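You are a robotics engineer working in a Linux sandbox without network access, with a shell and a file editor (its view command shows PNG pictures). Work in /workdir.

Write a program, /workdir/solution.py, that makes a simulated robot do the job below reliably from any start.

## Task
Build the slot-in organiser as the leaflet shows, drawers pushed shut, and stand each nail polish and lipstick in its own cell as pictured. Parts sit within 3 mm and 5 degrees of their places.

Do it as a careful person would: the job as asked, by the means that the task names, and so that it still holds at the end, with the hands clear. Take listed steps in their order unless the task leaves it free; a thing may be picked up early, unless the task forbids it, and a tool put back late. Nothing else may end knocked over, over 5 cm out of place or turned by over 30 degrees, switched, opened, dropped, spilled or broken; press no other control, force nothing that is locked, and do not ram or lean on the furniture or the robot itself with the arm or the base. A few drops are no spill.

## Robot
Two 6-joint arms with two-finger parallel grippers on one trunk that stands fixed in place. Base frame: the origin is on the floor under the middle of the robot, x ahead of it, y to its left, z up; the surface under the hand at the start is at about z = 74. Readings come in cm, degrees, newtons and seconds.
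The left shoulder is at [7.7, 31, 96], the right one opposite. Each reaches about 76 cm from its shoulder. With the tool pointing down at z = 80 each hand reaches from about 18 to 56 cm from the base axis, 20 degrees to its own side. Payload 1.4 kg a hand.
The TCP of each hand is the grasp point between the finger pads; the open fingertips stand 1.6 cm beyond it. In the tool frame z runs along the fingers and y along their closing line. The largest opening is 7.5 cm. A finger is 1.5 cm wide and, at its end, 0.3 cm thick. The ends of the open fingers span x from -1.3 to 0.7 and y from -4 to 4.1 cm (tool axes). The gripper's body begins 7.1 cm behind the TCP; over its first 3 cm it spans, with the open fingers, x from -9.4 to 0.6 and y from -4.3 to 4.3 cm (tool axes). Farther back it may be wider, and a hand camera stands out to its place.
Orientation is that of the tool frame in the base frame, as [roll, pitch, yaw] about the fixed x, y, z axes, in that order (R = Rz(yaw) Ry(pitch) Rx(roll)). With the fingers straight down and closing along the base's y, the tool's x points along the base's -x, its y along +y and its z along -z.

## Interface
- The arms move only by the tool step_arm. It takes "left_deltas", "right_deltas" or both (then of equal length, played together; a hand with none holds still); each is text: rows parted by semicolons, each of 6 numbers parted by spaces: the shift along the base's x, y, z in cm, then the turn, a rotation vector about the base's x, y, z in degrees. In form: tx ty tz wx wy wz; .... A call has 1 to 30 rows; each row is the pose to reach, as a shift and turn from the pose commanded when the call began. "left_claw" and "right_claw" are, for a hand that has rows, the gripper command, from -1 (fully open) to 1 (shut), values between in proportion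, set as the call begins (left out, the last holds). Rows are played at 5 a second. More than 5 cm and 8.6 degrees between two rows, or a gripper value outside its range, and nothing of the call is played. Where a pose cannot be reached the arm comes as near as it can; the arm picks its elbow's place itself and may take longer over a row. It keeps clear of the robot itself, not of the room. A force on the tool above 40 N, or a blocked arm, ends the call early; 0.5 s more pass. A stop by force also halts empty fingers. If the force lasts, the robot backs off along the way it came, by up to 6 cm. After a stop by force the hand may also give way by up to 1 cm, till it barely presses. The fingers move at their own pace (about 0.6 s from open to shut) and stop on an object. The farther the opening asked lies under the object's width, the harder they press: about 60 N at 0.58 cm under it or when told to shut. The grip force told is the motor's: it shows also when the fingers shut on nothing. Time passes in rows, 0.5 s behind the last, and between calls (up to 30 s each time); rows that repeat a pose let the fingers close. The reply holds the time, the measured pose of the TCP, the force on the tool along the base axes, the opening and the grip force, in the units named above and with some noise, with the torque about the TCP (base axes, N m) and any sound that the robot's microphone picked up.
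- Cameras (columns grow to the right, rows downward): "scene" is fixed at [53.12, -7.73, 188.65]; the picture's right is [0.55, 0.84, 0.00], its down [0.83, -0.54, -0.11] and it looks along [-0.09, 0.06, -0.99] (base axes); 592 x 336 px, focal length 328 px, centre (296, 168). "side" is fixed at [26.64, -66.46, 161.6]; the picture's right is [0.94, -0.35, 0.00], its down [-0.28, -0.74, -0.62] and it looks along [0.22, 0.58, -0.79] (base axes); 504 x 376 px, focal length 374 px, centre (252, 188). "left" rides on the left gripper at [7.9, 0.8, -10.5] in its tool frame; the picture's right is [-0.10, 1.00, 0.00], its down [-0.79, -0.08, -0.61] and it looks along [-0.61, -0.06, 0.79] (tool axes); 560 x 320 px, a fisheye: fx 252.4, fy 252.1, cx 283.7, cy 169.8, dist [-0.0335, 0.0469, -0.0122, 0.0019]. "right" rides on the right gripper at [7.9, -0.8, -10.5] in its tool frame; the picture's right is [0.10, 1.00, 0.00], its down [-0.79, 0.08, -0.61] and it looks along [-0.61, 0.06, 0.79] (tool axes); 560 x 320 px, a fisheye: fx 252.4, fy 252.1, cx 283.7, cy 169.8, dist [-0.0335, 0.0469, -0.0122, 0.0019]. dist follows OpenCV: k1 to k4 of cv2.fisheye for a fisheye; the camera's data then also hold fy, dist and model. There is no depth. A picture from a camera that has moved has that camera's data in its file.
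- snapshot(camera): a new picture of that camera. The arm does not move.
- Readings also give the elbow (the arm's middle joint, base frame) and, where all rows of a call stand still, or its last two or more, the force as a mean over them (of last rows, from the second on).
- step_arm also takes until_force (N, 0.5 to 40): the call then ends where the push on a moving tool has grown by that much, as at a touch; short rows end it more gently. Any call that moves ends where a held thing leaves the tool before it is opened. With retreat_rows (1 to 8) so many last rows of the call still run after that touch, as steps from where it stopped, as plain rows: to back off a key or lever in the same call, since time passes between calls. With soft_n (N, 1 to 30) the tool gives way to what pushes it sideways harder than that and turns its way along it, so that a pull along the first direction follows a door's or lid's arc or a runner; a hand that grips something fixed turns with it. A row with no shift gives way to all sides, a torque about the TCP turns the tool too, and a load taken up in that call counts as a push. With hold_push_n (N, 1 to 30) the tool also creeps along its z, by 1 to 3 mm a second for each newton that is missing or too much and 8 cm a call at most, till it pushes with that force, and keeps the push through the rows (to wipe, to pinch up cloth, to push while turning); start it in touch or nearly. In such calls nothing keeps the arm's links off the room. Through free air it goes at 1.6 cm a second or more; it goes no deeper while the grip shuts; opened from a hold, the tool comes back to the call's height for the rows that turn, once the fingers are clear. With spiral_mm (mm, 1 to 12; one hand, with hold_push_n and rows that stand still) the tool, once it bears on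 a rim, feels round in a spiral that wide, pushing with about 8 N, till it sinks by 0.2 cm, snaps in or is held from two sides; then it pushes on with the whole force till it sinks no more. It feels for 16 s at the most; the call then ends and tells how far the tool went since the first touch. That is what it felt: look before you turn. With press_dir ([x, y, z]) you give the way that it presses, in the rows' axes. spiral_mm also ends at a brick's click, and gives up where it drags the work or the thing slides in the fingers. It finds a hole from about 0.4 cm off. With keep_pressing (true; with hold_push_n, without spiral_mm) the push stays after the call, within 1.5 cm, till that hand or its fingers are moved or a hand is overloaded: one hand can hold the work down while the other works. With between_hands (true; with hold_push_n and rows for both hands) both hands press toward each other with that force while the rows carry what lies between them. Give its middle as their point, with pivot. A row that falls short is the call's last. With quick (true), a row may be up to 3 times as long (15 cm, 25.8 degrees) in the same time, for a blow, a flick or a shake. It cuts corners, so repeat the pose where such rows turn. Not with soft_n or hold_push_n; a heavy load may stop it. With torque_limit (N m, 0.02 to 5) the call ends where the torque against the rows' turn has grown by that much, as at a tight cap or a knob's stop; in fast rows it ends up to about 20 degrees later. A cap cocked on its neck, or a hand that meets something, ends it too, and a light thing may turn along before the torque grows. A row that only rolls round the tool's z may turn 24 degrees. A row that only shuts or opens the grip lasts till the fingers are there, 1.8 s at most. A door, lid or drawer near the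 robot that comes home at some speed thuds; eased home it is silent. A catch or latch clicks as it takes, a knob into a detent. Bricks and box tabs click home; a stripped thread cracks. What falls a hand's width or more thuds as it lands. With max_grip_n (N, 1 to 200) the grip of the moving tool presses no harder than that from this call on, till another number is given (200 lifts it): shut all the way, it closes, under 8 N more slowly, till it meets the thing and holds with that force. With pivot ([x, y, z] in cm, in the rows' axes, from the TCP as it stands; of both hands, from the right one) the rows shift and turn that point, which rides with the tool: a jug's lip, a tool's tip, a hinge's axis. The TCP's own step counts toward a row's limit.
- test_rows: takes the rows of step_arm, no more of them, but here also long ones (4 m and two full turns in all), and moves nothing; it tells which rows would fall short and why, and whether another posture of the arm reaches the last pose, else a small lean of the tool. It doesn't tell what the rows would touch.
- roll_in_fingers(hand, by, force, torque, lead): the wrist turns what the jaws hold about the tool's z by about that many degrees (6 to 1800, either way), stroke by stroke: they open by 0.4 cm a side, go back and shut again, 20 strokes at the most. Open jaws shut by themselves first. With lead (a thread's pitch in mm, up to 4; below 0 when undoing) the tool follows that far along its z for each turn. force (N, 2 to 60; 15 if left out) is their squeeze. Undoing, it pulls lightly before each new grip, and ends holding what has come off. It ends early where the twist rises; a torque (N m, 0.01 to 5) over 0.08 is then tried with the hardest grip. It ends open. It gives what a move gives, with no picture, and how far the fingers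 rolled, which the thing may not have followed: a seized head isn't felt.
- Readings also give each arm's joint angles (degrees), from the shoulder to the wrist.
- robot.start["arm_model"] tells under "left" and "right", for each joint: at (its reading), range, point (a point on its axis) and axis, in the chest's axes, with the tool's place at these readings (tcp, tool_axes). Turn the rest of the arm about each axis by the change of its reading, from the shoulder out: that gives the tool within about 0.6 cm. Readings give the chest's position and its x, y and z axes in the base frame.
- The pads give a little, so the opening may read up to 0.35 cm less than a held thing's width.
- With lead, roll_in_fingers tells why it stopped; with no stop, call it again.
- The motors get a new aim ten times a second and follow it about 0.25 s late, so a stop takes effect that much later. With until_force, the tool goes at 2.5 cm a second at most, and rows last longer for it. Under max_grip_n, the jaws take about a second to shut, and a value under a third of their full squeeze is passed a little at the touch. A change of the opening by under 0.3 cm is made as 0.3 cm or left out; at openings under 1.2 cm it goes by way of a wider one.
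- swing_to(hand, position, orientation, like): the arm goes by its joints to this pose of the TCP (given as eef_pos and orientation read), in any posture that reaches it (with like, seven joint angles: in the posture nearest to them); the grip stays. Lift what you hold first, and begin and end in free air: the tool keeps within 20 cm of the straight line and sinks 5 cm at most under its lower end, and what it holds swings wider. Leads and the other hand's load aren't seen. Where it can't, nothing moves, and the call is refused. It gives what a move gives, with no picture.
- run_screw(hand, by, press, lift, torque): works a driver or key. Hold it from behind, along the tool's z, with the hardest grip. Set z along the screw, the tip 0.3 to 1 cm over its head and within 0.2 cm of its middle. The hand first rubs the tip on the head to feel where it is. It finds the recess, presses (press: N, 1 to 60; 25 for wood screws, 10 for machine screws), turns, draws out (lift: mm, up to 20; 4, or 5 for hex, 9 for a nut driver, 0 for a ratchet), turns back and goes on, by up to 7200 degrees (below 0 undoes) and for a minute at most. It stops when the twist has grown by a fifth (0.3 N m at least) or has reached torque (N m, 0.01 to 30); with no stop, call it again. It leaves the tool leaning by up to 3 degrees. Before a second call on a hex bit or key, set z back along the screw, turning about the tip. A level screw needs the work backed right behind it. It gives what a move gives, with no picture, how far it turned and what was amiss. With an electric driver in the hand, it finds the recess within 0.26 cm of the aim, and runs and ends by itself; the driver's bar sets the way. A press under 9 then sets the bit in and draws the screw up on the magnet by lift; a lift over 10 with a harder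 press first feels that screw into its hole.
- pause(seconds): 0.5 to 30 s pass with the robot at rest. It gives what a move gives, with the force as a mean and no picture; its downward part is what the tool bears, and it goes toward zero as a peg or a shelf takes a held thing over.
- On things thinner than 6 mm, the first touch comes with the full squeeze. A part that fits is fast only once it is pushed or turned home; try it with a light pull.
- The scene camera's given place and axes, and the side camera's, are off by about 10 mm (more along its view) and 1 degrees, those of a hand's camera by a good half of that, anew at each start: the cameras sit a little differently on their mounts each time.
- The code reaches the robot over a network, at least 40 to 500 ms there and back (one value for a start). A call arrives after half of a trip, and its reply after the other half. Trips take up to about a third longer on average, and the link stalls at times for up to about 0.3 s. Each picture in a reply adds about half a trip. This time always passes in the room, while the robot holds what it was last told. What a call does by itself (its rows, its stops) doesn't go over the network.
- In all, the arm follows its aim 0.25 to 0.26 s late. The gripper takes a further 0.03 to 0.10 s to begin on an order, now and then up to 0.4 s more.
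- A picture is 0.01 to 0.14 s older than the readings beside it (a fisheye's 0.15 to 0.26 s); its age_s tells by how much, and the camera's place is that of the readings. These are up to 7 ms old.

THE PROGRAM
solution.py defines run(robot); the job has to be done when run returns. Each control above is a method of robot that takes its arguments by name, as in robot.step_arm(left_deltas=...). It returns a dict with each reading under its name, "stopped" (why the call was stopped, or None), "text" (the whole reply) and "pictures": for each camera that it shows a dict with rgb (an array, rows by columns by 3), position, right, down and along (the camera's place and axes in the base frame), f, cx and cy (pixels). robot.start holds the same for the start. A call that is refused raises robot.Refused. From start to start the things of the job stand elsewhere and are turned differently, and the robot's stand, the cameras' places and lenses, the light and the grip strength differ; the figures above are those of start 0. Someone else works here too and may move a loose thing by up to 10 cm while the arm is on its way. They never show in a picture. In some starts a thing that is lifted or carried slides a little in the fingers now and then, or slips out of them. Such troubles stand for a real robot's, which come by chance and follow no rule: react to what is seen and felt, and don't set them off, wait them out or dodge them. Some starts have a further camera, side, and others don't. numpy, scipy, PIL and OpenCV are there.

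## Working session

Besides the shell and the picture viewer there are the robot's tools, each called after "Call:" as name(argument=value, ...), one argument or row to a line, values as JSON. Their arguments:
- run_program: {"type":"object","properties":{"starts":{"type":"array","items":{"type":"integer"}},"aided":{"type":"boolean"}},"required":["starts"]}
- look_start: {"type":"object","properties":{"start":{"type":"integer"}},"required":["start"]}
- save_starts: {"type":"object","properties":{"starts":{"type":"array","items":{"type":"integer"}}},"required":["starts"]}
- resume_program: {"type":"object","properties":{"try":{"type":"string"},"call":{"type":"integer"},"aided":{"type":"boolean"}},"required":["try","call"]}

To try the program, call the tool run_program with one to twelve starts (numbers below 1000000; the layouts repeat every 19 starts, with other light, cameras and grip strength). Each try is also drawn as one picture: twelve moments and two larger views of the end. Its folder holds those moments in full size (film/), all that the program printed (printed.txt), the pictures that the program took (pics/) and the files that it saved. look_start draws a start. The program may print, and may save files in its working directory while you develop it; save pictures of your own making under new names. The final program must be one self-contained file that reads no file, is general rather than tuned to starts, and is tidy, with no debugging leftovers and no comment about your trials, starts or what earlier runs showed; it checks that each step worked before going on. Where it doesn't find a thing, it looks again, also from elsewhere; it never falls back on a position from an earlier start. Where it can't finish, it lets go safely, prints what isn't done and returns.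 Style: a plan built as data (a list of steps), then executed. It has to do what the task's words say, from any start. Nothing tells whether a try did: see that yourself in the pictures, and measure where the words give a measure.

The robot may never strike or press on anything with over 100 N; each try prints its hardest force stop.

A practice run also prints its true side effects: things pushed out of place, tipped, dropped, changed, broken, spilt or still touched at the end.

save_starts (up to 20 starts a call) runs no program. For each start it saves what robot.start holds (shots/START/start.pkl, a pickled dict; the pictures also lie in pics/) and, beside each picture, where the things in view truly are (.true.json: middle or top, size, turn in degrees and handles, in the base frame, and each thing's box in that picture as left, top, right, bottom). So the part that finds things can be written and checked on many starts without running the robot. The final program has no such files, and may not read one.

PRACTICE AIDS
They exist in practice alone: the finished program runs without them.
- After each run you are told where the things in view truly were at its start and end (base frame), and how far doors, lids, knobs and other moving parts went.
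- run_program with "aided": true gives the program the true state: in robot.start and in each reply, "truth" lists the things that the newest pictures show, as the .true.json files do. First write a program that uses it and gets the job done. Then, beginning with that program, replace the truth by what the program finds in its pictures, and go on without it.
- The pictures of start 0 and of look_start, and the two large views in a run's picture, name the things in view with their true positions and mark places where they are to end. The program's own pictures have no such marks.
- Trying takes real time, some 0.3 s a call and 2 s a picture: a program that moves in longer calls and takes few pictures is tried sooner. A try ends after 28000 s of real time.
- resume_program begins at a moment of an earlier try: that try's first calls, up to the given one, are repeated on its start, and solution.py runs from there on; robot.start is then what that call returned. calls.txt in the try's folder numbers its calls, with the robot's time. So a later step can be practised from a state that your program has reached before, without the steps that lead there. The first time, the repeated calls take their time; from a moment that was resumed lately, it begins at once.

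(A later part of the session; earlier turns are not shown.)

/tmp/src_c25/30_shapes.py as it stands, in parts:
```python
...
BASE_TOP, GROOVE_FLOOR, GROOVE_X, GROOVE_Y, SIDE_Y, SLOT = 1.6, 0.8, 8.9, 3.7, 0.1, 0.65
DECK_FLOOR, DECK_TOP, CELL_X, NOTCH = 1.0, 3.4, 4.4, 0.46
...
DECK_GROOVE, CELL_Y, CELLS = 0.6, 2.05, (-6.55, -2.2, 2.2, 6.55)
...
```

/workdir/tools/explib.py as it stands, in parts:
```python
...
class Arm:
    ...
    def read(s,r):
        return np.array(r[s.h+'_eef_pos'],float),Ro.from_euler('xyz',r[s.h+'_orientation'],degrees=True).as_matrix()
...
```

Call:
run_program(
  starts=[252,253,254,255,256,257,258,259,260,261,262,263],
)

```text
start 252: the program ran to its end; ended at 1490 s after 807 calls; force stops 0; side effects: none; picture: runs/070_start252/film.png
truly, at the start (base frame, cm): organiser base middle [52.6, -8.7, 75.0], turned 80.0 degrees; back panel middle [63.7, 26.5, 77.5], turned -90.0 degrees; side panel middle [59.3, 32.8, 77.5], turned -90.0 degrees; side panel middle [59.3, 20.2, 77.5], turned -90.0 degrees; small drawer middle [49.2, -33.0, 76.7], turned -93.0 degrees; small drawer middle [49.2, -44.5, 76.7], turned 8.0 degrees; top deck middle [61.6, -39.7, 76.2], turned -93.0 degrees; long divider middle [54.9, 26.5, 76.0], turned -90.0 degrees; short divider middle [50.7, 32.5, 76.0], turned -90.0 degrees; short divider middle [50.7, 20.5, 76.0], turned -90.0 degrees; short divider middle [46.5, 26.5, 76.0], turned -90.0 degrees; teal nail polish middle [35.5, -29.2, 78.0], turned 152.0 degrees; yellow nail polish middle [40.7, -29.8, 78.5], turned -93.0 degrees; blue nail polish middle [40.0, -48.8, 78.5], turned -153.0 degrees; green nail polish middle [40.4, -35.6, 78.5], turned -93.0 degrees; red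 lipstick middle [37.9, 31.9, 78.2], turned -134.0 degrees
truly, at the end (base frame, cm): organiser base middle [40.3, 0.6, 75.0], turned -88.0 degrees; back panel middle [44.0, 0.7, 77.8], turned -88.0 degrees; side panel middle [40.2, 9.5, 77.8], turned 2.0 degrees; side panel middle [40.7, -8.3, 77.8], turned 2.0 degrees; small drawer middle [38.9, -3.8, 77.8], turned -88.0 degrees; small drawer middle [38.6, 5.0, 77.8], turned -88.0 degrees; top deck middle [40.3, 0.7, 81.9], turned -88.0 degrees; long divider middle [40.3, 0.7, 82.7], turned -88.0 degrees; short divider middle [40.1, 5.1, 82.7], turned -178.0 degrees; short divider middle [40.4, -3.7, 82.7], turned 2.0 degrees; short divider middle [40.3, 0.7, 82.7], turned 2.0 degrees; teal nail polish middle [42.1, 7.4, 85.2], turned -115.0 degrees; yellow nail polish middle [42.2, 2.9, 85.2], turned 58.0 degrees; blue nail polish middle [42.5, -1.4, 85.2], turned 74.0 degrees; green nail polish middle [42.5, -5.9, 85.2], turned 119.0 degrees; red lipstick middle [38.0, 7.1, 84.9], turned 168.0 degrees
The organiser is built and filled.

start 253: the program ran to its end; ended at 1480 s after 837 calls; force stops 0; side effects: none; picture: runs/070_start253/film.png
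truly, at the start (base frame, cm): organiser base middle [59.4, -4.1, 75.0], turned 103.0 degrees; back panel middle [68.7, 26.5, 77.5], turned -90.0 degrees; side panel middle [64.3, 32.8, 77.5], turned -90.0 degrees; side panel middle [64.3, 20.2, 77.5], turned -90.0 degrees; small drawer middle [43.4, -11.6, 76.2], turned -46.0 degrees; small drawer middle [50.9, -44.7, 76.7], turned -99.0 degrees; top deck middle [64.5, -40.9, 76.2], turned -99.0 degrees; long divider middle [59.9, 26.5, 76.0], turned -90.0 degrees; short divider middle [55.7, 32.5, 76.0], turned -90.0 degrees; short divider middle [55.7, 20.5, 76.0], turned -90.0 degrees; short divider middle [51.5, 26.5, 76.0], turned -90.0 degrees; teal nail polish middle [47.9, -37.1, 78.5], turned -103.0 degrees; yellow nail polish middle [53.8, -32.7, 78.5], turned -177.0 degrees; blue nail polish middle [42.3, -44.0, 78.5], turned -84.0 degrees; green nail polish middle [42.6, -35.5, 78.5], turned 24.0 degrees; red lipstick middle [52.9, 18.7, 78.2], turned 174.0 degrees
truly, at the end (base frame, cm): organiser base middle [41.7, -1.4, 75.0], turned -92.0 degrees; back panel middle [45.3, -1.5, 77.8], turned -92.0 degrees; side panel middle [42.1, 7.5, 77.8], turned -2.0 degrees; side panel middle [41.4, -10.3, 77.8], turned -2.0 degrees; small drawer middle [39.9, -5.6, 77.8], turned -92.0 degrees; small drawer middle [40.3, 3.1, 77.8], turned -92.0 degrees; top deck middle [41.6, -1.3, 81.9], turned -92.0 degrees; long divider middle [41.6, -1.3, 82.7], turned -92.0 degrees; short divider middle [41.8, 3.1, 82.7], turned 178.0 degrees; short divider middle [41.4, -5.7, 82.7], turned -2.0 degrees; short divider middle [41.6, -1.3, 82.7], turned -2.0 degrees; teal nail polish middle [44.0, 5.3, 85.2],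 turned -44.0 degrees; yellow nail polish middle [43.8, 0.9, 85.2], turned -88.0 degrees; blue nail polish middle [43.6, -3.5, 85.2], turned 6.0 degrees; green nail polish middle [43.4, -7.9, 85.2], turned -128.0 degrees; red lipstick middle [39.9, 5.3, 84.9], turned 167.0 degrees
The organiser is built and filled.

start 254: the program ran to its end; ended at 1853 s after 942 calls; force stops 0; side effects: none; picture: runs/070_start254/film.png
truly, at the start (base frame, cm): organiser base middle [51.5, -13.1, 75.0], turned -31.0 degrees; back panel middle [68.6, 15.6, 77.5], turned -91.0 degrees; side panel middle [64.4, 22.0, 77.5], turned -91.0 degrees; side panel middle [64.0, 9.4, 77.5], turned -91.0 degrees; small drawer middle [54.0, -42.5, 76.7], turned -92.0 degrees; small drawer middle [53.6, -54.5, 76.7], turned -92.0 degrees; top deck middle [66.6, -48.9, 76.2], turned -92.0 degrees; long divider middle [59.8, 15.8, 76.0], turned -91.0 degrees; short divider middle [55.7, 21.9, 76.0], turned -91.0 degrees; short divider middle [55.4, 9.9, 76.0], turned -91.0 degrees; short divider middle [51.4, 16.1, 76.0], turned -91.0 degrees; teal nail polish middle [44.8, -53.6, 78.5], turned -95.0 degrees; yellow nail polish middle [42.5, -29.5, 78.0], turned 44.0 degrees; blue nail polish middle [39.9, -45.4, 78.0], turned -90.0 degrees; green nail polish middle [45.3, -45.4, 78.5], turned -92.0 degrees; red lipstick middle [52.4, 25.6, 78.2], turned 171.0 degrees
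truly, at the end (base frame, cm): organiser base middle [47.8, -12.3, 75.0], turned -138.0 degrees; back panel middle [50.2, -15.1, 77.8], turned -138.0 degrees; side panel middle [54.4, -6.5, 77.8], turned -48.0 degrees; side panel middle [41.2, -18.4, 77.8], turned -48.0 degrees; small drawer middle [50.0, -8.2, 77.8], turned -138.0 degrees; small drawer middle [43.4, -14.2, 77.8], turned -138.0 degrees; top deck middle [47.8, -12.4, 81.9], turned -138.0 degrees; long divider middle [47.8, -12.4, 82.7], turned -138.0 degrees; short divider middle [51.1, -9.5, 82.7], turned 132.0 degrees; short divider middle [44.5, -15.4, 82.7], turned 132.0 degrees; short divider middle [47.8, -12.4, 82.7], turned 132.0 degrees; teal nail polish middle [53.9, -9.5, 85.2], turned -68.0 degrees; yellow nail polish middle [50.9, -12.3, 85.2], turned -63.0 degrees; blue nail polish middle [47.6, -15.3, 85.2], turned -48.0 degrees; green nail polish middle [44.4, -18.3, 85.2], turned -34.0 degrees; red lipstick middle [51.3, -6.6, 84.9], turned 170.0 degrees
Could not stand the pink lipstick in its cell: the pink lipstick lies out of reach.
Not done: stand the pink lipstick in its cell.

start 255: the program ran to its end; ended at 1443 s after 774 calls; force stops 0; side effects: none; picture: runs/070_start255/film.png
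truly, at the start (base frame, cm): organiser base middle [43.1, -15.1, 75.0], turned 147.0 degrees; back panel middle [59.8, 20.1, 77.5], turned -92.0 degrees; side panel middle [55.6, 26.6, 77.5], turned -92.0 degrees; side panel middle [55.2, 14.0, 77.5], turned -92.0 degrees; small drawer middle [42.7, -35.5, 76.7], turned -90.0 degrees; small drawer middle [42.7, -47.5, 76.7], turned -90.0 degrees; top deck middle [55.5, -41.5, 76.2], turned -90.0 degrees; long divider middle [51.0, 20.4, 76.0], turned -92.0 degrees; short divider middle [47.0, 26.5, 76.0], turned -92.0 degrees; short divider middle [46.6, 14.5, 76.0], turned -92.0 degrees; short divider middle [42.6, 20.7, 76.0], turned -92.0 degrees; teal nail polish middle [33.4, -56.4, 78.0], turned 123.0 degrees; yellow nail polish middle [32.6, -30.8, 78.5], turned -78.0 degrees; blue nail polish middle [34.1, -50.2, 78.5], turned -90.0 degrees; green nail polish middle [28.6, -36.7, 78.0], turned -161.0 degrees; red lipstick middle [36.5, 23.8, 78.2], turned -92.0 degrees
truly, at the end (base frame, cm): organiser base middle [39.6, -6.1, 75.0], turned -107.0 degrees; back panel middle [43.1, -7.2, 77.8], turned -107.0 degrees; side panel middle [42.3, 2.4, 77.8], turned -17.0 degrees; side panel middle [37.1, -14.6, 77.8], turned -17.0 degrees; small drawer middle [36.8, -9.9, 77.8], turned -108.0 degrees; small drawer middle [39.4, -1.4, 77.8], turned -107.0 degrees; top deck middle [39.6, -6.1, 81.9], turned -107.0 degrees; long divider middle [39.6, -6.1, 82.7], turned 73.0 degrees; short divider middle [40.9, -1.9, 82.7], turned 163.0 degrees; short divider middle [38.3, -10.3, 82.7], turned -17.0 degrees; short divider middle [39.6, -6.1, 82.7], turned -17.0 degrees; teal nail polish middle [43.5,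 -0.4, 85.2], turned -105.0 degrees; yellow nail polish middle [42.1, -4.5, 85.2], turned -64.0 degrees; blue nail polish middle [40.9, -8.8, 85.2], turned 43.0 degrees; green nail polish middle [39.6, -13.0, 85.2], turned -148.0 degrees; red lipstick middle [39.6, 0.7, 84.9], turned -154.0 degrees
The organiser is built and filled.

start 256: the program ran to its end; ended at 1468 s after 832 calls; force stops 0; side effects: none; picture: runs/070_start256/film.png
truly, at the start (base frame, cm): organiser base middle [54.6, -2.6, 75.0], turned -101.0 degrees; back panel middle [63.7, 31.5, 77.5], turned -90.0 degrees; side panel middle [59.3, 37.8, 77.5], turned -90.0 degrees; side panel middle [59.3, 25.2, 77.5], turned -90.0 degrees; small drawer middle [37.9, -1.5, 76.2], turned -121.0 degrees; small drawer middle [48.9, -39.3, 76.7], turned -89.0 degrees; top deck middle [61.6, -33.1, 76.2], turned -89.0 degrees; long divider middle [54.9, 31.5, 76.0], turned -90.0 degrees; short divider middle [50.7, 37.5, 76.0], turned -90.0 degrees; short divider middle [50.7, 25.5, 76.0], turned -90.0 degrees; short divider middle [46.5, 31.5, 76.0], turned -90.0 degrees; teal nail polish middle [34.9, -31.7, 78.0], turned 80.0 degrees; yellow nail polish middle [47.7, -27.8, 78.5], turned 107.0 degrees; blue nail polish middle [39.7, -38.9, 78.5], turned -77.0 degrees; green nail polish middle [40.2, -30.5, 78.5], turned -89.0 degrees; red lipstick middle [38.4, 31.7, 78.2], turned 92.0 degrees
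truly, at the end (base frame, cm): organiser base middle [40.6, 2.9, 75.0], turned -92.0 degrees; back panel middle [44.3, 2.8, 77.8], turned -92.0 degrees; side panel middle [40.4, -6.0, 77.8], turned -2.0 degrees; small drawer middle [38.9, -1.4, 77.8], turned -92.0 degrees; small drawer middle [39.2, 7.4, 77.8], turned -92.0 degrees; top deck middle [40.6, 2.9, 81.9], turned -92.0 degrees; long divider middle [40.6, 2.9, 82.7], turned 88.0 degrees; short divider middle [40.7, 7.3, 82.7], turned 178.0 degrees; short divider middle [40.5, -1.5, 82.7], turned -2.0 degrees; short divider middle [40.6, 2.9, 82.7], turned 178.0 degrees; teal nail polish middle [42.9, 9.4, 85.2], turned 78.0 degrees; yellow nail polish middle [42.7, 5.0, 85.2], turned 166.0 degrees; blue nail polish middle [42.6, 0.7, 85.2], turned 42.0 degrees; green nail polish middle [42.5, -3.7, 85.2], turned 30.0 degrees; red lipstick middle [38.7, 9.6, 84.9], turned 121.0 degrees; pink lipstick middle [38.5, 5.0, 84.9], turned 128.0 degrees
The organiser is built and filled.

start 257: the program ran to its end; ended at 1310 s after 660 calls; force stops 0; side effects: none; picture: runs/070_start257/film.png
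truly, at the start (base frame, cm): organiser base middle [50.3, -4.4, 75.0], turned -7.0 degrees; back panel middle [68.7, 31.5, 77.5], turned -90.0 degrees; side panel middle [64.3, 37.8, 77.5], turned -90.0 degrees; side panel middle [64.3, 25.2, 77.5], turned -90.0 degrees; small drawer middle [53.7, -28.0, 76.7], turned -92.0 degrees; small drawer middle [53.4, -40.0, 76.7], turned -92.0 degrees; top deck middle [66.4, -34.3, 76.2], turned -92.0 degrees; long divider middle [59.9, 31.5, 76.0], turned -90.0 degrees; short divider middle [55.7, 37.5, 76.0], turned -90.0 degrees; short divider middle [55.7, 25.5, 76.0], turned -90.0 degrees; short divider middle [51.5, 31.5, 76.0], turned -90.0 degrees; teal nail polish middle [44.9, -36.6, 78.5], turned -92.0 degrees; yellow nail polish middle [45.2, -25.0, 78.5], turned -92.0 degrees; blue nail polish middle [44.7, -42.4, 78.5], turned -92.0 degrees; green nail polish middle [45.0, -30.8, 78.5], turned -92.0 degrees; red lipstick middle [44.3, 28.3, 78.2], turned 106.0 degrees
truly, at the end (base frame, cm): organiser base middle [41.6, 4.1, 75.0], turned -89.0 degrees; back panel middle [45.3, 4.1, 77.8], turned -89.0 degrees; side panel middle [41.6, 13.0, 77.8], turned 1.0 degrees; side panel middle [41.9, -4.8, 77.8], turned 1.0 degrees; small drawer middle [40.0, 8.5, 77.8], turned -89.0 degrees; small drawer middle [40.1, -0.4, 77.8], turned -89.0 degrees; top deck middle [41.7, 4.1, 81.9], turned -89.0 degrees; long divider middle [41.7, 4.1, 82.7], turned -89.0 degrees; short divider middle [41.6, 8.5, 82.7], turned 1.0 degrees; short divider middle [41.7, -0.3, 82.7], turned 1.0 degrees; short divider middle [41.7, 4.1, 82.7], turned -179.0 degrees; teal nail polish middle [43.7, 10.7, 85.2], turned -46.0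 degrees; yellow nail polish middle [43.7, 6.4, 85.2], turned 29.0 degrees; blue nail polish middle [43.8, 2.0, 85.2], turned -16.0 degrees; green nail polish middle [43.8, -2.4, 85.2], turned -16.0 degrees; red lipstick middle [39.4, 10.6, 84.9], turned -118.0 degrees
The organiser is built and filled.

start 258: the program ran to its end; ended at 1554 s after 781 calls; force stops 0; side effects: none; picture: runs/070_start258/film.png
truly, at the start (base frame, cm): organiser base middle [51.5, -19.9, 75.0], turned -94.0 degrees; back panel middle [58.7, 11.5, 77.5], turned -90.0 degrees; side panel middle [54.3, 17.8, 77.5], turned -90.0 degrees; side panel middle [54.3, 5.2, 77.5], turned -90.0 degrees; small drawer middle [33.1, -23.2, 76.2], turned 30.0 degrees; small drawer middle [42.4, -55.1, 76.7], turned 87.0 degrees; top deck middle [56.1, -51.2, 76.2], turned -101.0 degrees; long divider middle [49.9, 11.5, 76.0], turned -90.0 degrees; short divider middle [45.7, 17.5, 76.0], turned -90.0 degrees; short divider middle [45.7, 5.5, 76.0], turned -90.0 degrees; short divider middle [41.5, 11.5, 76.0], turned -90.0 degrees; teal nail polish middle [41.8, -65.7, 78.0], turned 57.0 degrees; yellow nail polish middle [36.8, -38.6, 78.5], turned -101.0 degrees; blue nail polish middle [41.0, -46.5, 78.5], turned 64.0 degrees; green nail polish middle [34.9, -46.4, 78.5], turned 66.0 degrees; red lipstick middle [35.4, 22.9, 78.2], turned -91.0 degrees
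truly, at the end (base frame, cm): organiser base middle [39.9, -16.4, 75.0], turned -136.0 degrees; back panel middle [42.4, -19.1, 77.8], turned -136.0 degrees; side panel middle [46.4, -10.4, 77.8], turned -46.0 degrees; side panel middle [33.5, -22.7, 77.8], turned -46.0 degrees; small drawer middle [42.0, -12.3, 77.8], turned -136.0 degrees; small drawer middle [35.6, -18.4, 77.8], turned -136.0 degrees; top deck middle [39.8, -16.5, 81.9], turned -136.0 degrees; long divider middle [39.8, -16.5, 82.7], turned -136.0 degrees; short divider middle [43.0, -13.5, 82.7], turned 134.0 degrees; short divider middle [36.7, -19.6, 82.7], turned 134.0 degrees; short divider middle [39.8, -16.5, 82.7], turned 134.0 degrees; teal nail polish middle [46.1, -13.4, 85.2], turned 132.0 degrees; yellow nail polish middle [42.9, -16.4, 85.2], turned -42.0 degrees; blue nail polish middle [39.7, -19.4, 85.2], turned 33.0 degrees; green nail polish middle [36.5, -22.4, 85.2], turned -55.0 degrees; red lipstick middle [43.2, -10.4, 84.9], turned -60.0 degrees
The organiser is built and filled.

start 259: the program ran to its end; ended at 1706 s after 838 calls; force stops 0; side effects: none; picture: runs/070_start259/film.png
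truly, at the start (base frame, cm): organiser base middle [59.9, 2.2, 75.0], turned -108.0 degrees; back panel middle [71.2, 30.9, 77.5], turned -91.0 degrees; side panel middle [66.9, 37.2, 77.5], turned -91.0 degrees; side panel middle [66.7, 24.6, 77.5], turned -91.0 degrees; small drawer middle [42.4, -8.6, 76.2], turned -95.0 degrees; small drawer middle [52.8, -37.9, 76.7], turned -88.0 degrees; top deck middle [65.4, -31.5, 76.2], turned -88.0 degrees; long divider middle [62.4, 31.0, 76.0], turned -91.0 degrees; short divider middle [58.2, 37.0, 76.0], turned -91.0 degrees; short divider middle [58.1, 25.0, 76.0], turned -91.0 degrees; short divider middle [54.0, 31.1, 76.0], turned -91.0 degrees; teal nail polish middle [49.9, -30.3, 78.5], turned 164.0 degrees; yellow nail polish middle [43.8, -23.4, 78.5], turned -88.0 degrees; blue nail polish middle [44.3, -40.8, 78.5], turned -88.0 degrees; green nail polish middle [55.0, -29.5, 78.5], turned -172.0 degrees; red lipstick middle [54.9, 39.5, 78.2], turned 22.0 degrees
truly, at the end (base frame, cm): organiser base middle [41.9, 1.4, 75.0], turned -93.0 degrees; back panel middle [45.6, 1.3, 77.8], turned -93.0 degrees; side panel middle [42.4, 10.3, 77.8], turned -3.0 degrees; side panel middle [41.5, -7.5, 77.8], turned -3.0 degrees; small drawer middle [40.1, -2.9, 77.8], turned -93.0 degrees; small drawer middle [40.5, 5.9, 77.8], turned -93.0 degrees; top deck middle [41.9, 1.5, 81.9], turned -93.0 degrees; long divider middle [41.9, 1.5, 82.7], turned 87.0 degrees; short divider middle [42.1, 5.9, 82.7], turned -3.0 degrees; short divider middle [41.7, -2.9, 82.7], turned -3.0 degrees; short divider middle [41.8, 1.5, 82.7], turned 177.0 degrees; teal nail polish middle [44.3, 7.9, 85.2], turned -154.0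 degrees; yellow nail polish middle [44.1, 3.6, 85.2], turned 14.0 degrees; blue nail polish middle [43.9, -0.9, 85.2], turned -2.0 degrees; green nail polish middle [43.7, -5.1, 85.2], turned 5.0 degrees; red lipstick middle [40.0, 8.2, 84.9], turned -26.0 degrees
The organiser is built and filled.

start 260: the program ran to its end; ended at 1677 s after 908 calls; force stops 0; side effects: none; picture: runs/070_start260/film.png
truly, at the start (base frame, cm): organiser base middle [49.7, -21.5, 75.0], turned -28.0 degrees; back panel middle [68.7, 16.5, 77.5], turned -90.0 degrees; side panel middle [64.3, 22.8, 77.5], turned -90.0 degrees; side panel middle [64.3, 10.2, 77.5], turned -90.0 degrees; small drawer middle [55.2, -42.5, 76.7], turned -95.0 degrees; small drawer middle [54.1, -54.5, 76.7], turned -95.0 degrees; top deck middle [67.4, -49.6, 76.2], turned -95.0 degrees; long divider middle [59.9, 16.5, 76.0], turned -90.0 degrees; short divider middle [55.7, 22.5, 76.0], turned -90.0 degrees; short divider middle [55.7, 10.5, 76.0], turned -90.0 degrees; short divider middle [51.5, 16.5, 76.0], turned -90.0 degrees; teal nail polish middle [45.9, -50.6, 78.5], turned -95.0 degrees; yellow nail polish middle [47.9, -37.4, 78.5], turned -7.0 degrees; blue nail polish middle [41.6, -39.6, 78.0], turned -33.0 degrees; green nail polish middle [46.4, -44.8, 78.5], turned -95.0 degrees; red lipstick middle [45.3, 19.4, 78.2], turned -90.0 degrees
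truly, at the end (base frame, cm): organiser base middle [46.9, -9.8, 75.0], turned -136.0 degrees; back panel middle [49.4, -12.5, 77.8], turned -136.0 degrees; side panel middle [53.4, -3.7, 77.8], turned -46.0 degrees; side panel middle [40.5, -16.0, 77.8], turned -46.0 degrees; small drawer middle [42.6, -11.6, 77.8], turned -137.0 degrees; small drawer middle [49.0, -5.6, 77.8], turned -136.0 degrees; top deck middle [46.9, -9.8, 81.9], turned -136.0 degrees; long divider middle [46.9, -9.8, 82.7], turned -136.0 degrees; short divider middle [50.1, -6.7, 82.7], turned -46.0 degrees; short divider middle [43.7, -12.8, 82.7], turned 134.0 degrees; short divider middle [46.9, -9.8, 82.7], turned 134.0 degrees; teal nail polish middle [53.2, -6.6, 85.2], turned -111.0 degrees; yellow nail polish middle [49.9, -9.8, 85.2], turned 156.0 degrees; blue nail polish middle [46.7, -12.8, 85.2], turned 12.0 degrees; green nail polish middle [43.5, -15.8, 85.2], turned -35.0 degrees; red lipstick middle [50.3, -3.9, 84.9], turned -73.0 degrees
The organiser is built and filled.

start 261: the program ran to its end; ended at 1521 s after 728 calls; force stops 0; side effects: none; picture: runs/070_start261/film.png
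truly, at the start (base frame, cm): organiser base middle [55.4, -10.1, 75.0], turned -65.0 degrees; back panel middle [63.7, 21.5, 77.5], turned -90.0 degrees; side panel middle [59.3, 27.8, 77.5], turned -90.0 degrees; side panel middle [59.3, 15.2, 77.5], turned -90.0 degrees; small drawer middle [48.9, -38.5, 76.7], turned -88.0 degrees; small drawer middle [49.9, -52.8, 76.7], turned 7.0 degrees; top deck middle [62.0, -44.0, 76.2], turned -88.0 degrees; long divider middle [54.9, 21.5, 76.0], turned -90.0 degrees; short divider middle [50.7, 27.5, 76.0], turned -90.0 degrees; short divider middle [50.7, 15.5, 76.0], turned -90.0 degrees; short divider middle [46.5, 21.5, 76.0], turned -90.0 degrees; teal nail polish middle [40.7, -47.7, 78.5], turned -88.0 degrees; yellow nail polish middle [38.0, -22.7, 78.0], turned -136.0 degrees; blue nail polish middle [34.2, -54.9, 78.0], turned 162.0 degrees; green nail polish middle [35.1, -43.5, 78.0], turned 132.0 degrees; red lipstick middle [54.8, 7.2, 77.7], turned -21.0 degrees
truly, at the end (base frame, cm): organiser base middle [39.2, -6.0, 75.0], turned -104.0 degrees; back panel middle [42.8, -6.8, 77.8], turned -104.0 degrees; side panel middle [41.4, 2.7, 77.8], turned -14.0 degrees; side panel middle [37.2, -14.6, 77.8], turned -14.0 degrees; small drawer middle [36.7, -9.9, 77.8], turned -104.0 degrees; small drawer middle [38.8, -1.3, 77.8], turned -104.0 degrees; top deck middle [39.2, -5.9, 81.9], turned -103.0 degrees; long divider middle [39.2, -5.9, 82.7], turned -104.0 degrees; short divider middle [40.2, -1.6, 82.7], turned -14.0 degrees; short divider middle [38.2, -10.2, 82.7], turned -13.0 degrees; short divider middle [39.2, -5.9, 82.7], turned -14.0 degrees; teal nail polish middle [42.7, 0.0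, 85.2], turned -25.0 degrees; yellow nail polish middle [41.7, -4.2, 85.2], turned -135.0 degrees; blue nail polish middle [40.8, -8.4, 85.2], turned 43.0 degrees; green nail polish middle [39.7, -12.7, 85.2], turned 163.0 degrees; red lipstick middle [38.7, 1.0, 84.9], turned -4.0 degrees
The organiser is built and filled.

start 262: the program ran to its end; ended at 1710 s after 904 calls; force stops 0; side effects: none; picture: runs/070_start262/film.png
truly, at the start (base frame, cm): organiser base middle [53.4, -21.4, 75.0], turned -74.0 degrees; back panel middle [58.7, 11.5, 77.5], turned -90.0 degrees; side panel middle [54.3, 17.8, 77.5], turned -90.0 degrees; side panel middle [54.3, 5.2, 77.5], turned -90.0 degrees; small drawer middle [33.3, -27.6, 76.2], turned 57.0 degrees; small drawer middle [43.1, -57.3, 76.7], turned -89.0 degrees; top deck middle [55.8, -51.2, 76.2], turned -89.0 degrees; long divider middle [49.9, 11.5, 76.0], turned -90.0 degrees; short divider middle [45.7, 17.5, 76.0], turned -90.0 degrees; short divider middle [45.7, 5.5, 76.0], turned -90.0 degrees; short divider middle [41.5, 11.5, 76.0], turned -90.0 degrees; teal nail polish middle [39.3, -49.7, 78.5], turned 159.0 degrees; yellow nail polish middle [36.4, -40.6, 78.5], turned -77.0 degrees; blue nail polish middle [41.2, -65.9, 78.0], turned 30.0 degrees; green nail polish middle [34.4, -48.5, 78.5], turned -89.0 degrees; red lipstick middle [40.7, 19.0, 78.2], turned -54.0 degrees
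truly, at the end (base frame, cm): organiser base middle [40.2, -15.5, 75.0], turned -135.0 degrees; back panel middle [42.8, -18.2, 77.8], turned -135.0 degrees; side panel middle [46.6, -9.3, 77.8], turned -45.0 degrees; side panel middle [34.0, -21.9, 77.8], turned -45.0 degrees; small drawer middle [36.0, -17.5, 77.8], turned -135.0 degrees; small drawer middle [42.3, -11.3, 77.8], turned -135.0 degrees; top deck middle [40.2, -15.5, 81.9], turned -135.0 degrees; long divider middle [40.2, -15.6, 82.7], turned -135.0 degrees; short divider middle [43.3, -12.4, 82.7], turned -45.0 degrees; short divider middle [37.1, -18.7, 82.7], turned 135.0 degrees; short divider middle [40.2, -15.5, 82.7], turned 135.0 degrees; teal nail polish middle [46.2, -12.5, 85.2], turned -171.0 degrees; yellow nail polish middle [43.3, -15.4, 85.2], turned -78.0 degrees; blue nail polish middle [40.1, -18.6, 85.2], turned 105.0 degrees; green nail polish middle [37.1, -21.6, 85.2], turned 0.0 degrees; red lipstick middle [43.5, -9.6, 84.9], turned -144.0 degrees
The organiser is built and filled.

start 263: the program ran to its end; ended at 1397 s after 752 calls; force stops 0; side effects: none; picture: runs/070_start263/film.png
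truly, at the start (base frame, cm): organiser base middle [53.5, -10.2, 75.0], turned -134.0 degrees; back panel middle [63.7, 21.5, 77.5], turned -90.0 degrees; side panel middle [59.3, 27.8, 77.5], turned -90.0 degrees; side panel middle [59.3, 15.2, 77.5], turned -90.0 degrees; small drawer middle [47.7, -35.5, 76.7], turned -90.0 degrees; small drawer middle [47.7, -47.5, 76.7], turned -90.0 degrees; top deck middle [60.5, -41.5, 76.2], turned -90.0 degrees; long divider middle [54.9, 21.5, 76.0], turned -90.0 degrees; short divider middle [50.7, 27.5, 76.0], turned -90.0 degrees; short divider middle [50.7, 15.5, 76.0], turned -90.0 degrees; short divider middle [46.5, 21.5, 76.0], turned -90.0 degrees; teal nail polish middle [39.1, -44.4, 78.5], turned -90.0 degrees; yellow nail polish middle [37.8, -21.6, 78.0], turned 47.0 degrees; blue nail polish middle [40.5, -56.3, 78.0], turned 30.0 degrees; green nail polish middle [39.1, -38.6, 78.5], turned -90.0 degrees; red lipstick middle [34.2, 35.8, 77.7], turned -49.0 degrees
truly, at the end (base frame, cm): organiser base middle [40.0, -4.7, 75.0], turned -92.0 degrees; back panel middle [43.7, -4.8, 77.8], turned -92.0 degrees; side panel middle [40.5, 4.3, 77.8], turned -2.0 degrees; side panel middle [39.7, -13.5, 77.8], turned -2.0 degrees; small drawer middle [38.3, -9.0, 77.8], turned -92.0 degrees; small drawer middle [38.6, -0.2, 77.8], turned -92.0 degrees; top deck middle [40.0, -4.6, 81.9], turned -92.0 degrees; long divider middle [39.9, -4.6, 82.7], turned -92.0 degrees; short divider middle [40.1, -0.2, 82.7], turned 178.0 degrees; short divider middle [39.8, -9.0, 82.7], turned -2.0 degrees; short divider middle [40.0, -4.6, 82.7], turned -2.0 degrees; teal nail polish middle [42.3, 2.0, 85.2],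 turned 43.0 degrees; yellow nail polish middle [42.1, -2.4, 85.2], turned -150.0 degrees; blue nail polish middle [41.8, -6.8, 85.2], turned 163.0 degrees; green nail polish middle [41.7, -11.2, 85.2], turned 118.0 degrees; red lipstick middle [38.3, 2.0, 84.9], turned -97.0 degrees
The organiser is built and filled.
```

```bash
cd /workdir; cmp solution.py /tmp/final_c25a.py && echo same; cat > /tmp/m070.py <<'EOF'
import numpy as np
# base, back, side, side, drawer, drawer, deck, long, short x3, teal, yellow, blue, green, red   (256: the left side isn't listed; filled by symmetry)
D={252:[(40.3,.6),(44,.7),(40.2,9.5),(40.7,-8.3),(38.9,-3.8),(38.6,5),(40.3,.7),(40.3,.7),(40.1,5.1),(40.4,-3.7),(40.3,.7),(42.1,7.4),(42.2,2.9),(42.5,-1.4),(42.5,-5.9),(38,7.1)],
253:[(41.7,-1.4),(45.3,-1.5),(42.1,7.5),(41.4,-10.3),(39.9,-5.6),(40.3,3.1),(41.6,-1.3),(41.6,-1.3),(41.8,3.1),(41.4,-5.7),(41.6,-1.3),(44,5.3),(43.8,.9),(43.6,-3.5),(43.4,-7.9),(39.9,5.3)],
254:[(47.8,-12.3),(50.2,-15.1),(54.4,-6.5),(41.2,-18.4),(50,-8.2),(43.4,-14.2),(47.8,-12.4),(47.8,-12.4),(51.1,-9.5),(44.5,-15.4),(47.8,-12.4),(53.9,-9.5),(50.9,-12.3),(47.6,-15.3),(44.4,-18.3),(51.3,-6.6)],
255:[(39.6,-6.1),(43.1,-7.2),(42.3,2.4),(37.1,-14.6),(36.8,-9.9),(39.4,-1.4),(39.6,-6.1),(39.6,-6.1),(40.9,-1.9),(38.3,-10.3),(39.6,-6.1),(43.5,-.4),(42.1,-4.5),(40.9,-8.8),(39.6,-13),(39.6,.7)],
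256:[(40.6,2.9),(44.3,2.8),(41.0,11.8),(40.4,-6),(38.9,-1.4),(39.2,7.4),(40.6,2.9),(40.6,2.9),(40.7,7.3),(40.5,-1.5),(40.6,2.9),(42.9,9.4),(42.7,5),(42.6,.7),(42.5,-3.7),(38.7,9.6),(38.5,5.0)],
257:[(41.6,4.1),(45.3,4.1),(41.6,13),(41.9,-4.8),(40,8.5),(40.1,-.4),(41.7,4.1),(41.7,4.1),(41.6,8.5),(41.7,-.3),(41.7,4.1),(43.7,10.7),(43.7,6.4),(43.8,2),(43.8,-2.4),(39.4,10.6)],
258:[(39.9,-16.4),(42.4,-19.1),(46.4,-10.4),(33.5,-22.7),(42,-12.3),(35.6,-18.4),(39.8,-16.5),(39.8,-16.5),(43,-13.5),(36.7,-19.6),(39.8,-16.5),(46.1,-13.4),(42.9,-16.4),(39.7,-19.4),(36.5,-22.4),(43.2,-10.4)],
259:[(41.9,1.4),(45.6,1.3),(42.4,10.3),(41.5,-7.5),(40.1,-2.9),(40.5,5.9),(41.9,1.5),(41.9,1.5),(42.1,5.9),(41.7,-2.9),(41.8,1.5),(44.3,7.9),(44.1,3.6),(43.9,-.9),(43.7,-5.1),(40,8.2)],
260:[(46.9,-9.8),(49.4,-12.5),(53.4,-3.7),(40.5,-16),(42.6,-11.6),(49,-5.6),(46.9,-9.8),(46.9,-9.8),(50.1,-6.7),(43.7,-12.8),(46.9,-9.8),(53.2,-6.6),(49.9,-9.8),(46.7,-12.8),(43.5,-15.8),(50.3,-3.9)],
261:[(39.2,-6),(42.8,-6.8),(41.4,2.7),(37.2,-14.6),(36.7,-9.9),(38.8,-1.3),(39.2,-5.9),(39.2,-5.9),(40.2,-1.6),(38.2,-10.2),(39.2,-5.9),(42.7,0),(41.7,-4.2),(40.8,-8.4),(39.7,-12.7),(38.7,1)],
262:[(40.2,-15.5),(42.8,-18.2),(46.6,-9.3),(34,-21.9),(36,-17.5),(42.3,-11.3),(40.2,-15.5),(40.2,-15.6),(43.3,-12.4),(37.1,-18.7),(40.2,-15.5),(46.2,-12.5),(43.3,-15.4),(40.1,-18.6),(37.1,-21.6),(43.5,-9.6)],
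263:[(40,-4.7),(43.7,-4.8),(40.5,4.3),(39.7,-13.5),(38.3,-9),(38.6,-.2),(40,-4.6),(39.9,-4.6),(40.1,-.2),(39.8,-9),(40,-4.6),(42.3,2),(42.1,-2.4),(41.8,-6.8),(41.7,-11.2),(38.3,2)]}
exec(open('/workdir/src/10_geom.py').read()); exec(open('/workdir/src/30_shapes.py').read())
for k,P in D.items():
    P=np.array(P,float); v=P[3]-P[2]; a=np.arctan2(v[1],v[0]); R=np.array([[np.cos(a),-np.sin(a)],[np.sin(a),np.cos(a)]])
    B=(P[1:7]-P[0])@R; d=P[[6,7,10]].mean(0); L=(P[7:]-d)@R
    B[3:5]=B[3:5][np.argsort(B[3:5,0])]
    wb=np.array([(0,GROOVE_Y),(-GROOVE_X,SIDE_Y),(GROOVE_X,SIDE_Y),(-4.39,-1.5),(4.39,-1.5),(0,0)])
    wl=np.array([(0,0),(-CELL_X,0),(CELL_X,0),(0,0)]+[(x,CELL_Y) for x in CELLS]+[(x,-CELL_Y) for x in CELLS])[:len(L)]
    e=np.linalg.norm(L-wl,axis=1)*10
    print(k,'yaw %.1f'%np.degrees(a),'parts max %.1f mm'%max(np.linalg.norm(B-wb,axis=1).max()*10,e[:4].max()),'bottles',e[4:].round(1))
EOF
python3 /tmp/m070.py; python3 tools/ends.py v/out.png $(cd runs; ls -d 070_*); ls runs/070_start254; ls runs/070_start254/film; tail -30 runs/070_start254/calls.txt | cut -c1-140
```

```text
same
252 yaw -88.4 parts max 1.0 mm bottles [1.2 1.  1.  1.2 1.1]
253 yaw -92.3 parts max 1.8 mm bottles [1.7 1.  0.9 0.3 0.9]
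254 yaw -138.0 parts max 1.5 mm bottles [1.4 1.8 1.1 0.9 1.1]
255 yaw -107.0 parts max 0.9 mm bottles [0.4 1.4 0.2 0.6 0.8]
256 yaw -91.9 parts max 0.8 mm bottles [0.4 0.4 0.7 0.7 1.1 2.1]
257 yaw -89.0 parts max 1.1 mm bottles [0.6 0.7 0.7 0.6 1.4]
258 yaw -136.4 parts max 1.4 mm bottles [1.6 1.1 1.3 1.1 1.2]
259 yaw -92.9 parts max 1.3 mm bottles [0.7 0.8 1.4 1.3 1.6]
260 yaw -136.4 parts max 1.7 mm bottles [2.2 0.4 0.2 0.7 1.3]
261 yaw -103.6 parts max 1.0 mm bottles [0.4 0.5 1.8 0.7 0.7]
262 yaw -135.0 parts max 0.9 mm bottles [1.7 1.  0.6 0.8 1.9]
263 yaw -92.6 parts max 1.1 mm bottles [1.5 1.  1.5 0.4 0.9]
calls.txt
film
film.png
pics
printed.txt
solution.py
00_0s.png
01_54s.png
02_115s.png
03_174s.png
04_282s.png
05_437s.png
06_673s.png
07_880s.png
08_1086s.png
09_1269s.png
10_1564s.png
11_1853s.png
913 1801.9 s step_arm
914 1808.5 s step_arm
915 1815.3 s step_arm
916 1816.2 s step_arm
917 1817.6 s step_arm
918 1817.8 s snapshot
919 1818.1 s snapshot
920 1822.5 s step_arm
921 1822.7 s snapshot
922 1823.0 s snapshot
923 1825.9 s step_arm
924 1828.0 s step_arm
925 1829.5 s step_arm
926 1830.8 s step_arm
927 1831.1 s snapshot
928 1831.4 s snapshot
929 1833.3 s step_arm
930 1833.5 s snapshot
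931 1833.8 s snapshot
932 1836.9 s step_arm
933 1837.1 s snapshot
934 1837.4 s snapshot
935 1838.5 s snapshot
936 1838.9 s snapshot
937 1839.6 s snapshot
938 1840.1 s snapshot
939 1840.8 s snapshot
940 1847.8 s step_arm
941 1848.0 s snapshot
942 1852.5 s step_arm
```

View /workdir/v/out.png

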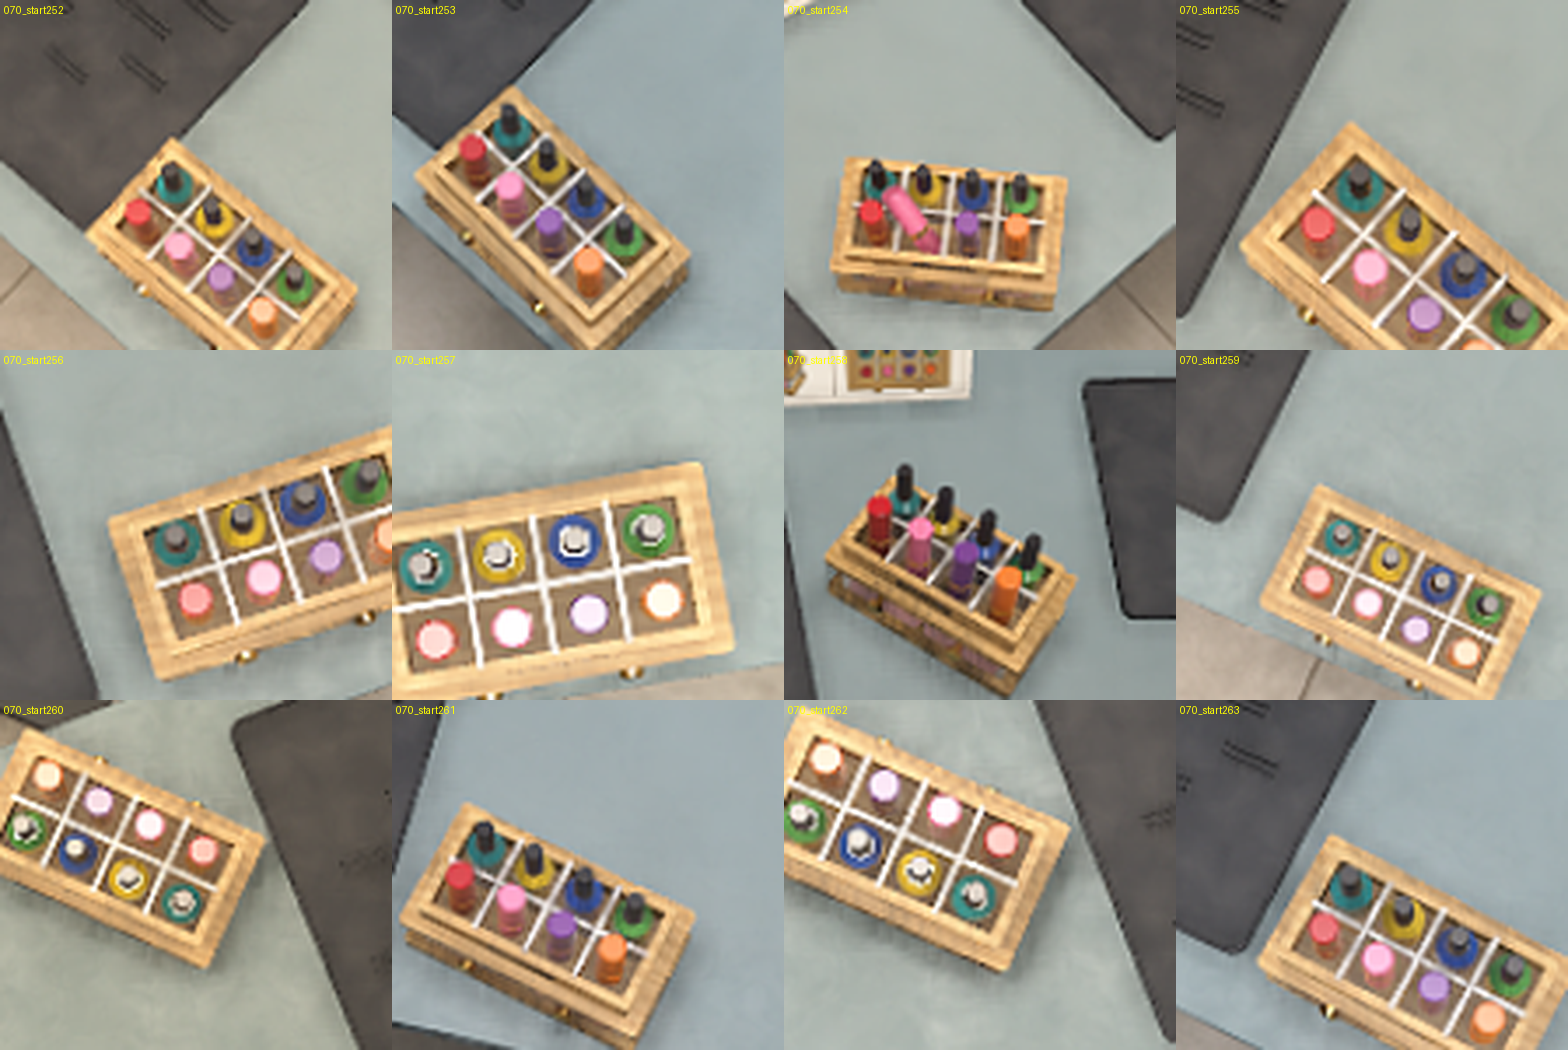

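View /workdir/runs/070_start254/film.png

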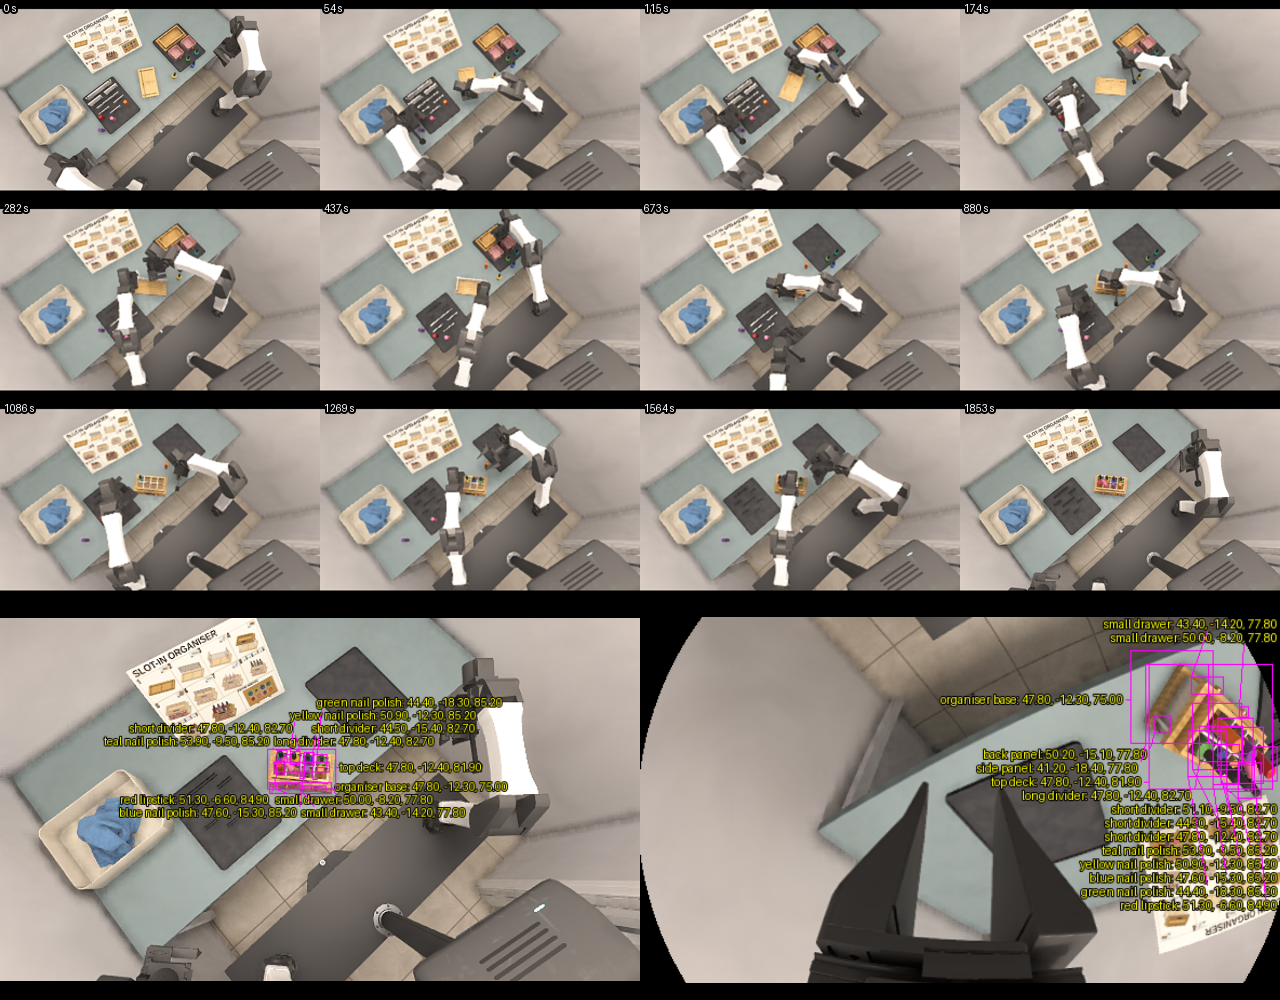

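```bash
cd /workdir; ls runs/070_start254/pics | wc -l; ls runs/070_start254/pics | tail -12; awk '$2>1240 && $2<1560' runs/070_start254/calls.txt | awk '{printf "%s:%s:%s ", $1,$2,substr($4,1,2)}'; cat tools/ends.py
```

```text
710
992_left.json
992_left.png
994_right.json
994_right.png
995_left.json
995_left.png
997_right.json
997_right.png
998_left.json
998_left.png
999_left.json
999_left.png
585:1241.5:st 586:1246.3:st 587:1250.8:st 588:1252.3:st 589:1252.5:sn 590:1252.8:sn 591:1256.9:st 592:1257.1:sn 593:1257.5:sn 594:1259.5:st 595:1259.7:sn 596:1260.1:sn 597:1262.1:st 598:1262.3:sn 599:1262.6:sn 600:1265.5:st 601:1267.6:st 602:1269.1:st 603:1270.5:st 604:1270.7:sn 605:1271.0:sn 606:1273.9:st 607:1276.0:st 608:1277.5:st 609:1278.8:st 610:1279.0:sn 611:1279.4:sn 612:1281.4:st 613:1281.6:sn 614:1281.9:sn 615:1284.2:st 616:1286.5:st 617:1288.7:st 618:1290.2:st 619:1291.5:st 620:1291.8:sn 621:1292.1:sn 622:1294.0:st 623:1294.2:sn 624:1294.5:sn 625:1296.8:st 626:1299.1:st 627:1301.2:st 628:1302.8:st 629:1304.1:st 630:1304.3:sn 631:1304.6:sn 632:1307.5:st 633:1309.6:st 634:1311.2:st 635:1312.5:st 636:1312.7:sn 637:1313.0:sn 638:1314.9:st 639:1315.1:sn 640:1315.4:sn 641:1318.5:st 642:1318.7:sn 643:1319.0:sn 644:1325.8:st 645:1328.9:st 646:1329.1:sn 647:1332.6:st 648:1332.8:sn 649:1333.4:sn 650:1336.6:st 651:1336.8:sn 652:1339.0:st 653:1341.5:st 654:1341.7:sn 655:1344.8:st 656:1346.5:st 657:1349.7:st 658:1351.4:st 659:1357.7:st 660:1359.2:st 661:1359.4:sn 662:1359.7:sn 663:1363.6:st 664:1363.8:sn 665:1364.2:sn 666:1366.2:st 667:1366.4:sn 668:1366.7:sn 669:1370.4:st 670:1372.5:st 671:1374.0:st 672:1375.3:st 673:1375.6:sn 674:1375.9:sn 675:1379.8:st 676:1381.9:st 677:1383.5:st 678:1384.8:st 679:1385.0:sn 680:1385.3:sn 681:1389.0:st 682:1391.1:st 683:1392.6:st 684:1394.0:st 685:1394.2:sn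 686:1394.5:sn 687:1398.2:st 688:1400.3:st 689:1401.8:st 690:1403.1:st 691:1403.3:sn 692:1403.7:sn 693:1406.4:st 694:1406.6:sn 695:1406.9:sn 696:1410.0:st 697:1412.3:st 698:1414.4:st 699:1415.9:st 700:1417.2:st 701:1417.5:sn 702:1417.8:sn 703:1421.6:st 704:1423.7:st 705:1425.2:st 706:1426.5:st 707:1426.7:sn 708:1427.1:sn 709:1429.8:st 710:1430.0:sn 711:1430.4:sn 712:1434.3:st 713:1434.5:sn 714:1434.8:sn 715:1439.8:st 716:1440.0:sn 717:1441.9:st 718:1444.5:st 719:1444.7:sn 720:1447.6:st 721:1449.3:st 722:1451.6:st 723:1457.2:st 724:1462.3:st 725:1467.9:st 726:1469.5:st 727:1469.7:sn 728:1470.0:sn 729:1474.0:st 730:1474.2:sn 731:1474.6:sn 732:1476.7:st 733:1476.9:sn 734:1477.2:sn 735:1480.0:st 736:1482.1:st 737:1483.7:st 738:1485.0:st 739:1485.2:sn 740:1485.5:sn 741:1487.4:st 742:1487.6:sn 743:1487.9:sn 744:1490.2:st 745:1492.5:st 746:1494.6:st 747:1496.1:st 748:1497.4:st 749:1497.6:sn 750:1498.0:sn 751:1503.8:st 752:1506.0:st 753:1507.5:st 754:1508.8:st 755:1509.0:sn 756:1509.3:sn 757:1514.3:st 758:1514.5:sn 759:1514.8:sn 760:1517.1:st 761:1519.4:st 762:1521.5:st 763:1523.0:st 764:1524.4:st 765:1524.6:sn 766:1524.9:sn 767:1530.8:st 768:1533.0:st 769:1534.5:st 770:1535.8:st 771:1536.0:sn 772:1536.3:sn 773:1539.2:st 774:1540.5:st 775:1543.6:st 776:1543.8:sn 777:1544.4:sn 778:1551.8:st 779:1553.9:st 780:1554.1:sn 781:1554.4:sn 782:1558.7:st 783:1558.9:sn 784:1559.2:sn """ends.py out run... : the organiser, cut from the last film picture"""
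import sys,glob,re,json
import numpy as np
from PIL import Image, ImageDraw
out=sys.argv[1]; runs=sys.argv[2:]
tiles=[]
for r in runs:
    last=Image.open(sorted(glob.glob('/workdir/runs/%s/film/*.png'%r))[-1]).convert('RGB')
    a=np.asarray(last).astype(float)
    import cv2
    h=cv2.cvtColor(np.asarray(last),cv2.COLOR_RGB2HSV).astype(int)
    m=((h[...,1]>130)&(h[...,2]>60)&(h[...,0]>70)&(h[...,0]<150)).astype(np.float32)
    s=cv2.GaussianBlur(m,(0,0),14); y,x=np.unravel_index(np.argmax(s),s.shape)
    t=last.crop((x-52,y-56,x+60,y+44)).resize((392,350),Image.LANCZOS)
    ImageDraw.Draw(t).text((4,4),r,fill=(255,255,0)); tiles.append(t)
cols=4; rows=(len(tiles)+cols-1)//cols
M=Image.new('RGB',(392*cols,350*rows))
for i,t in enumerate(tiles): M.paste(t,(392*(i%cols),350*(i//cols)))
M.save(out)
```

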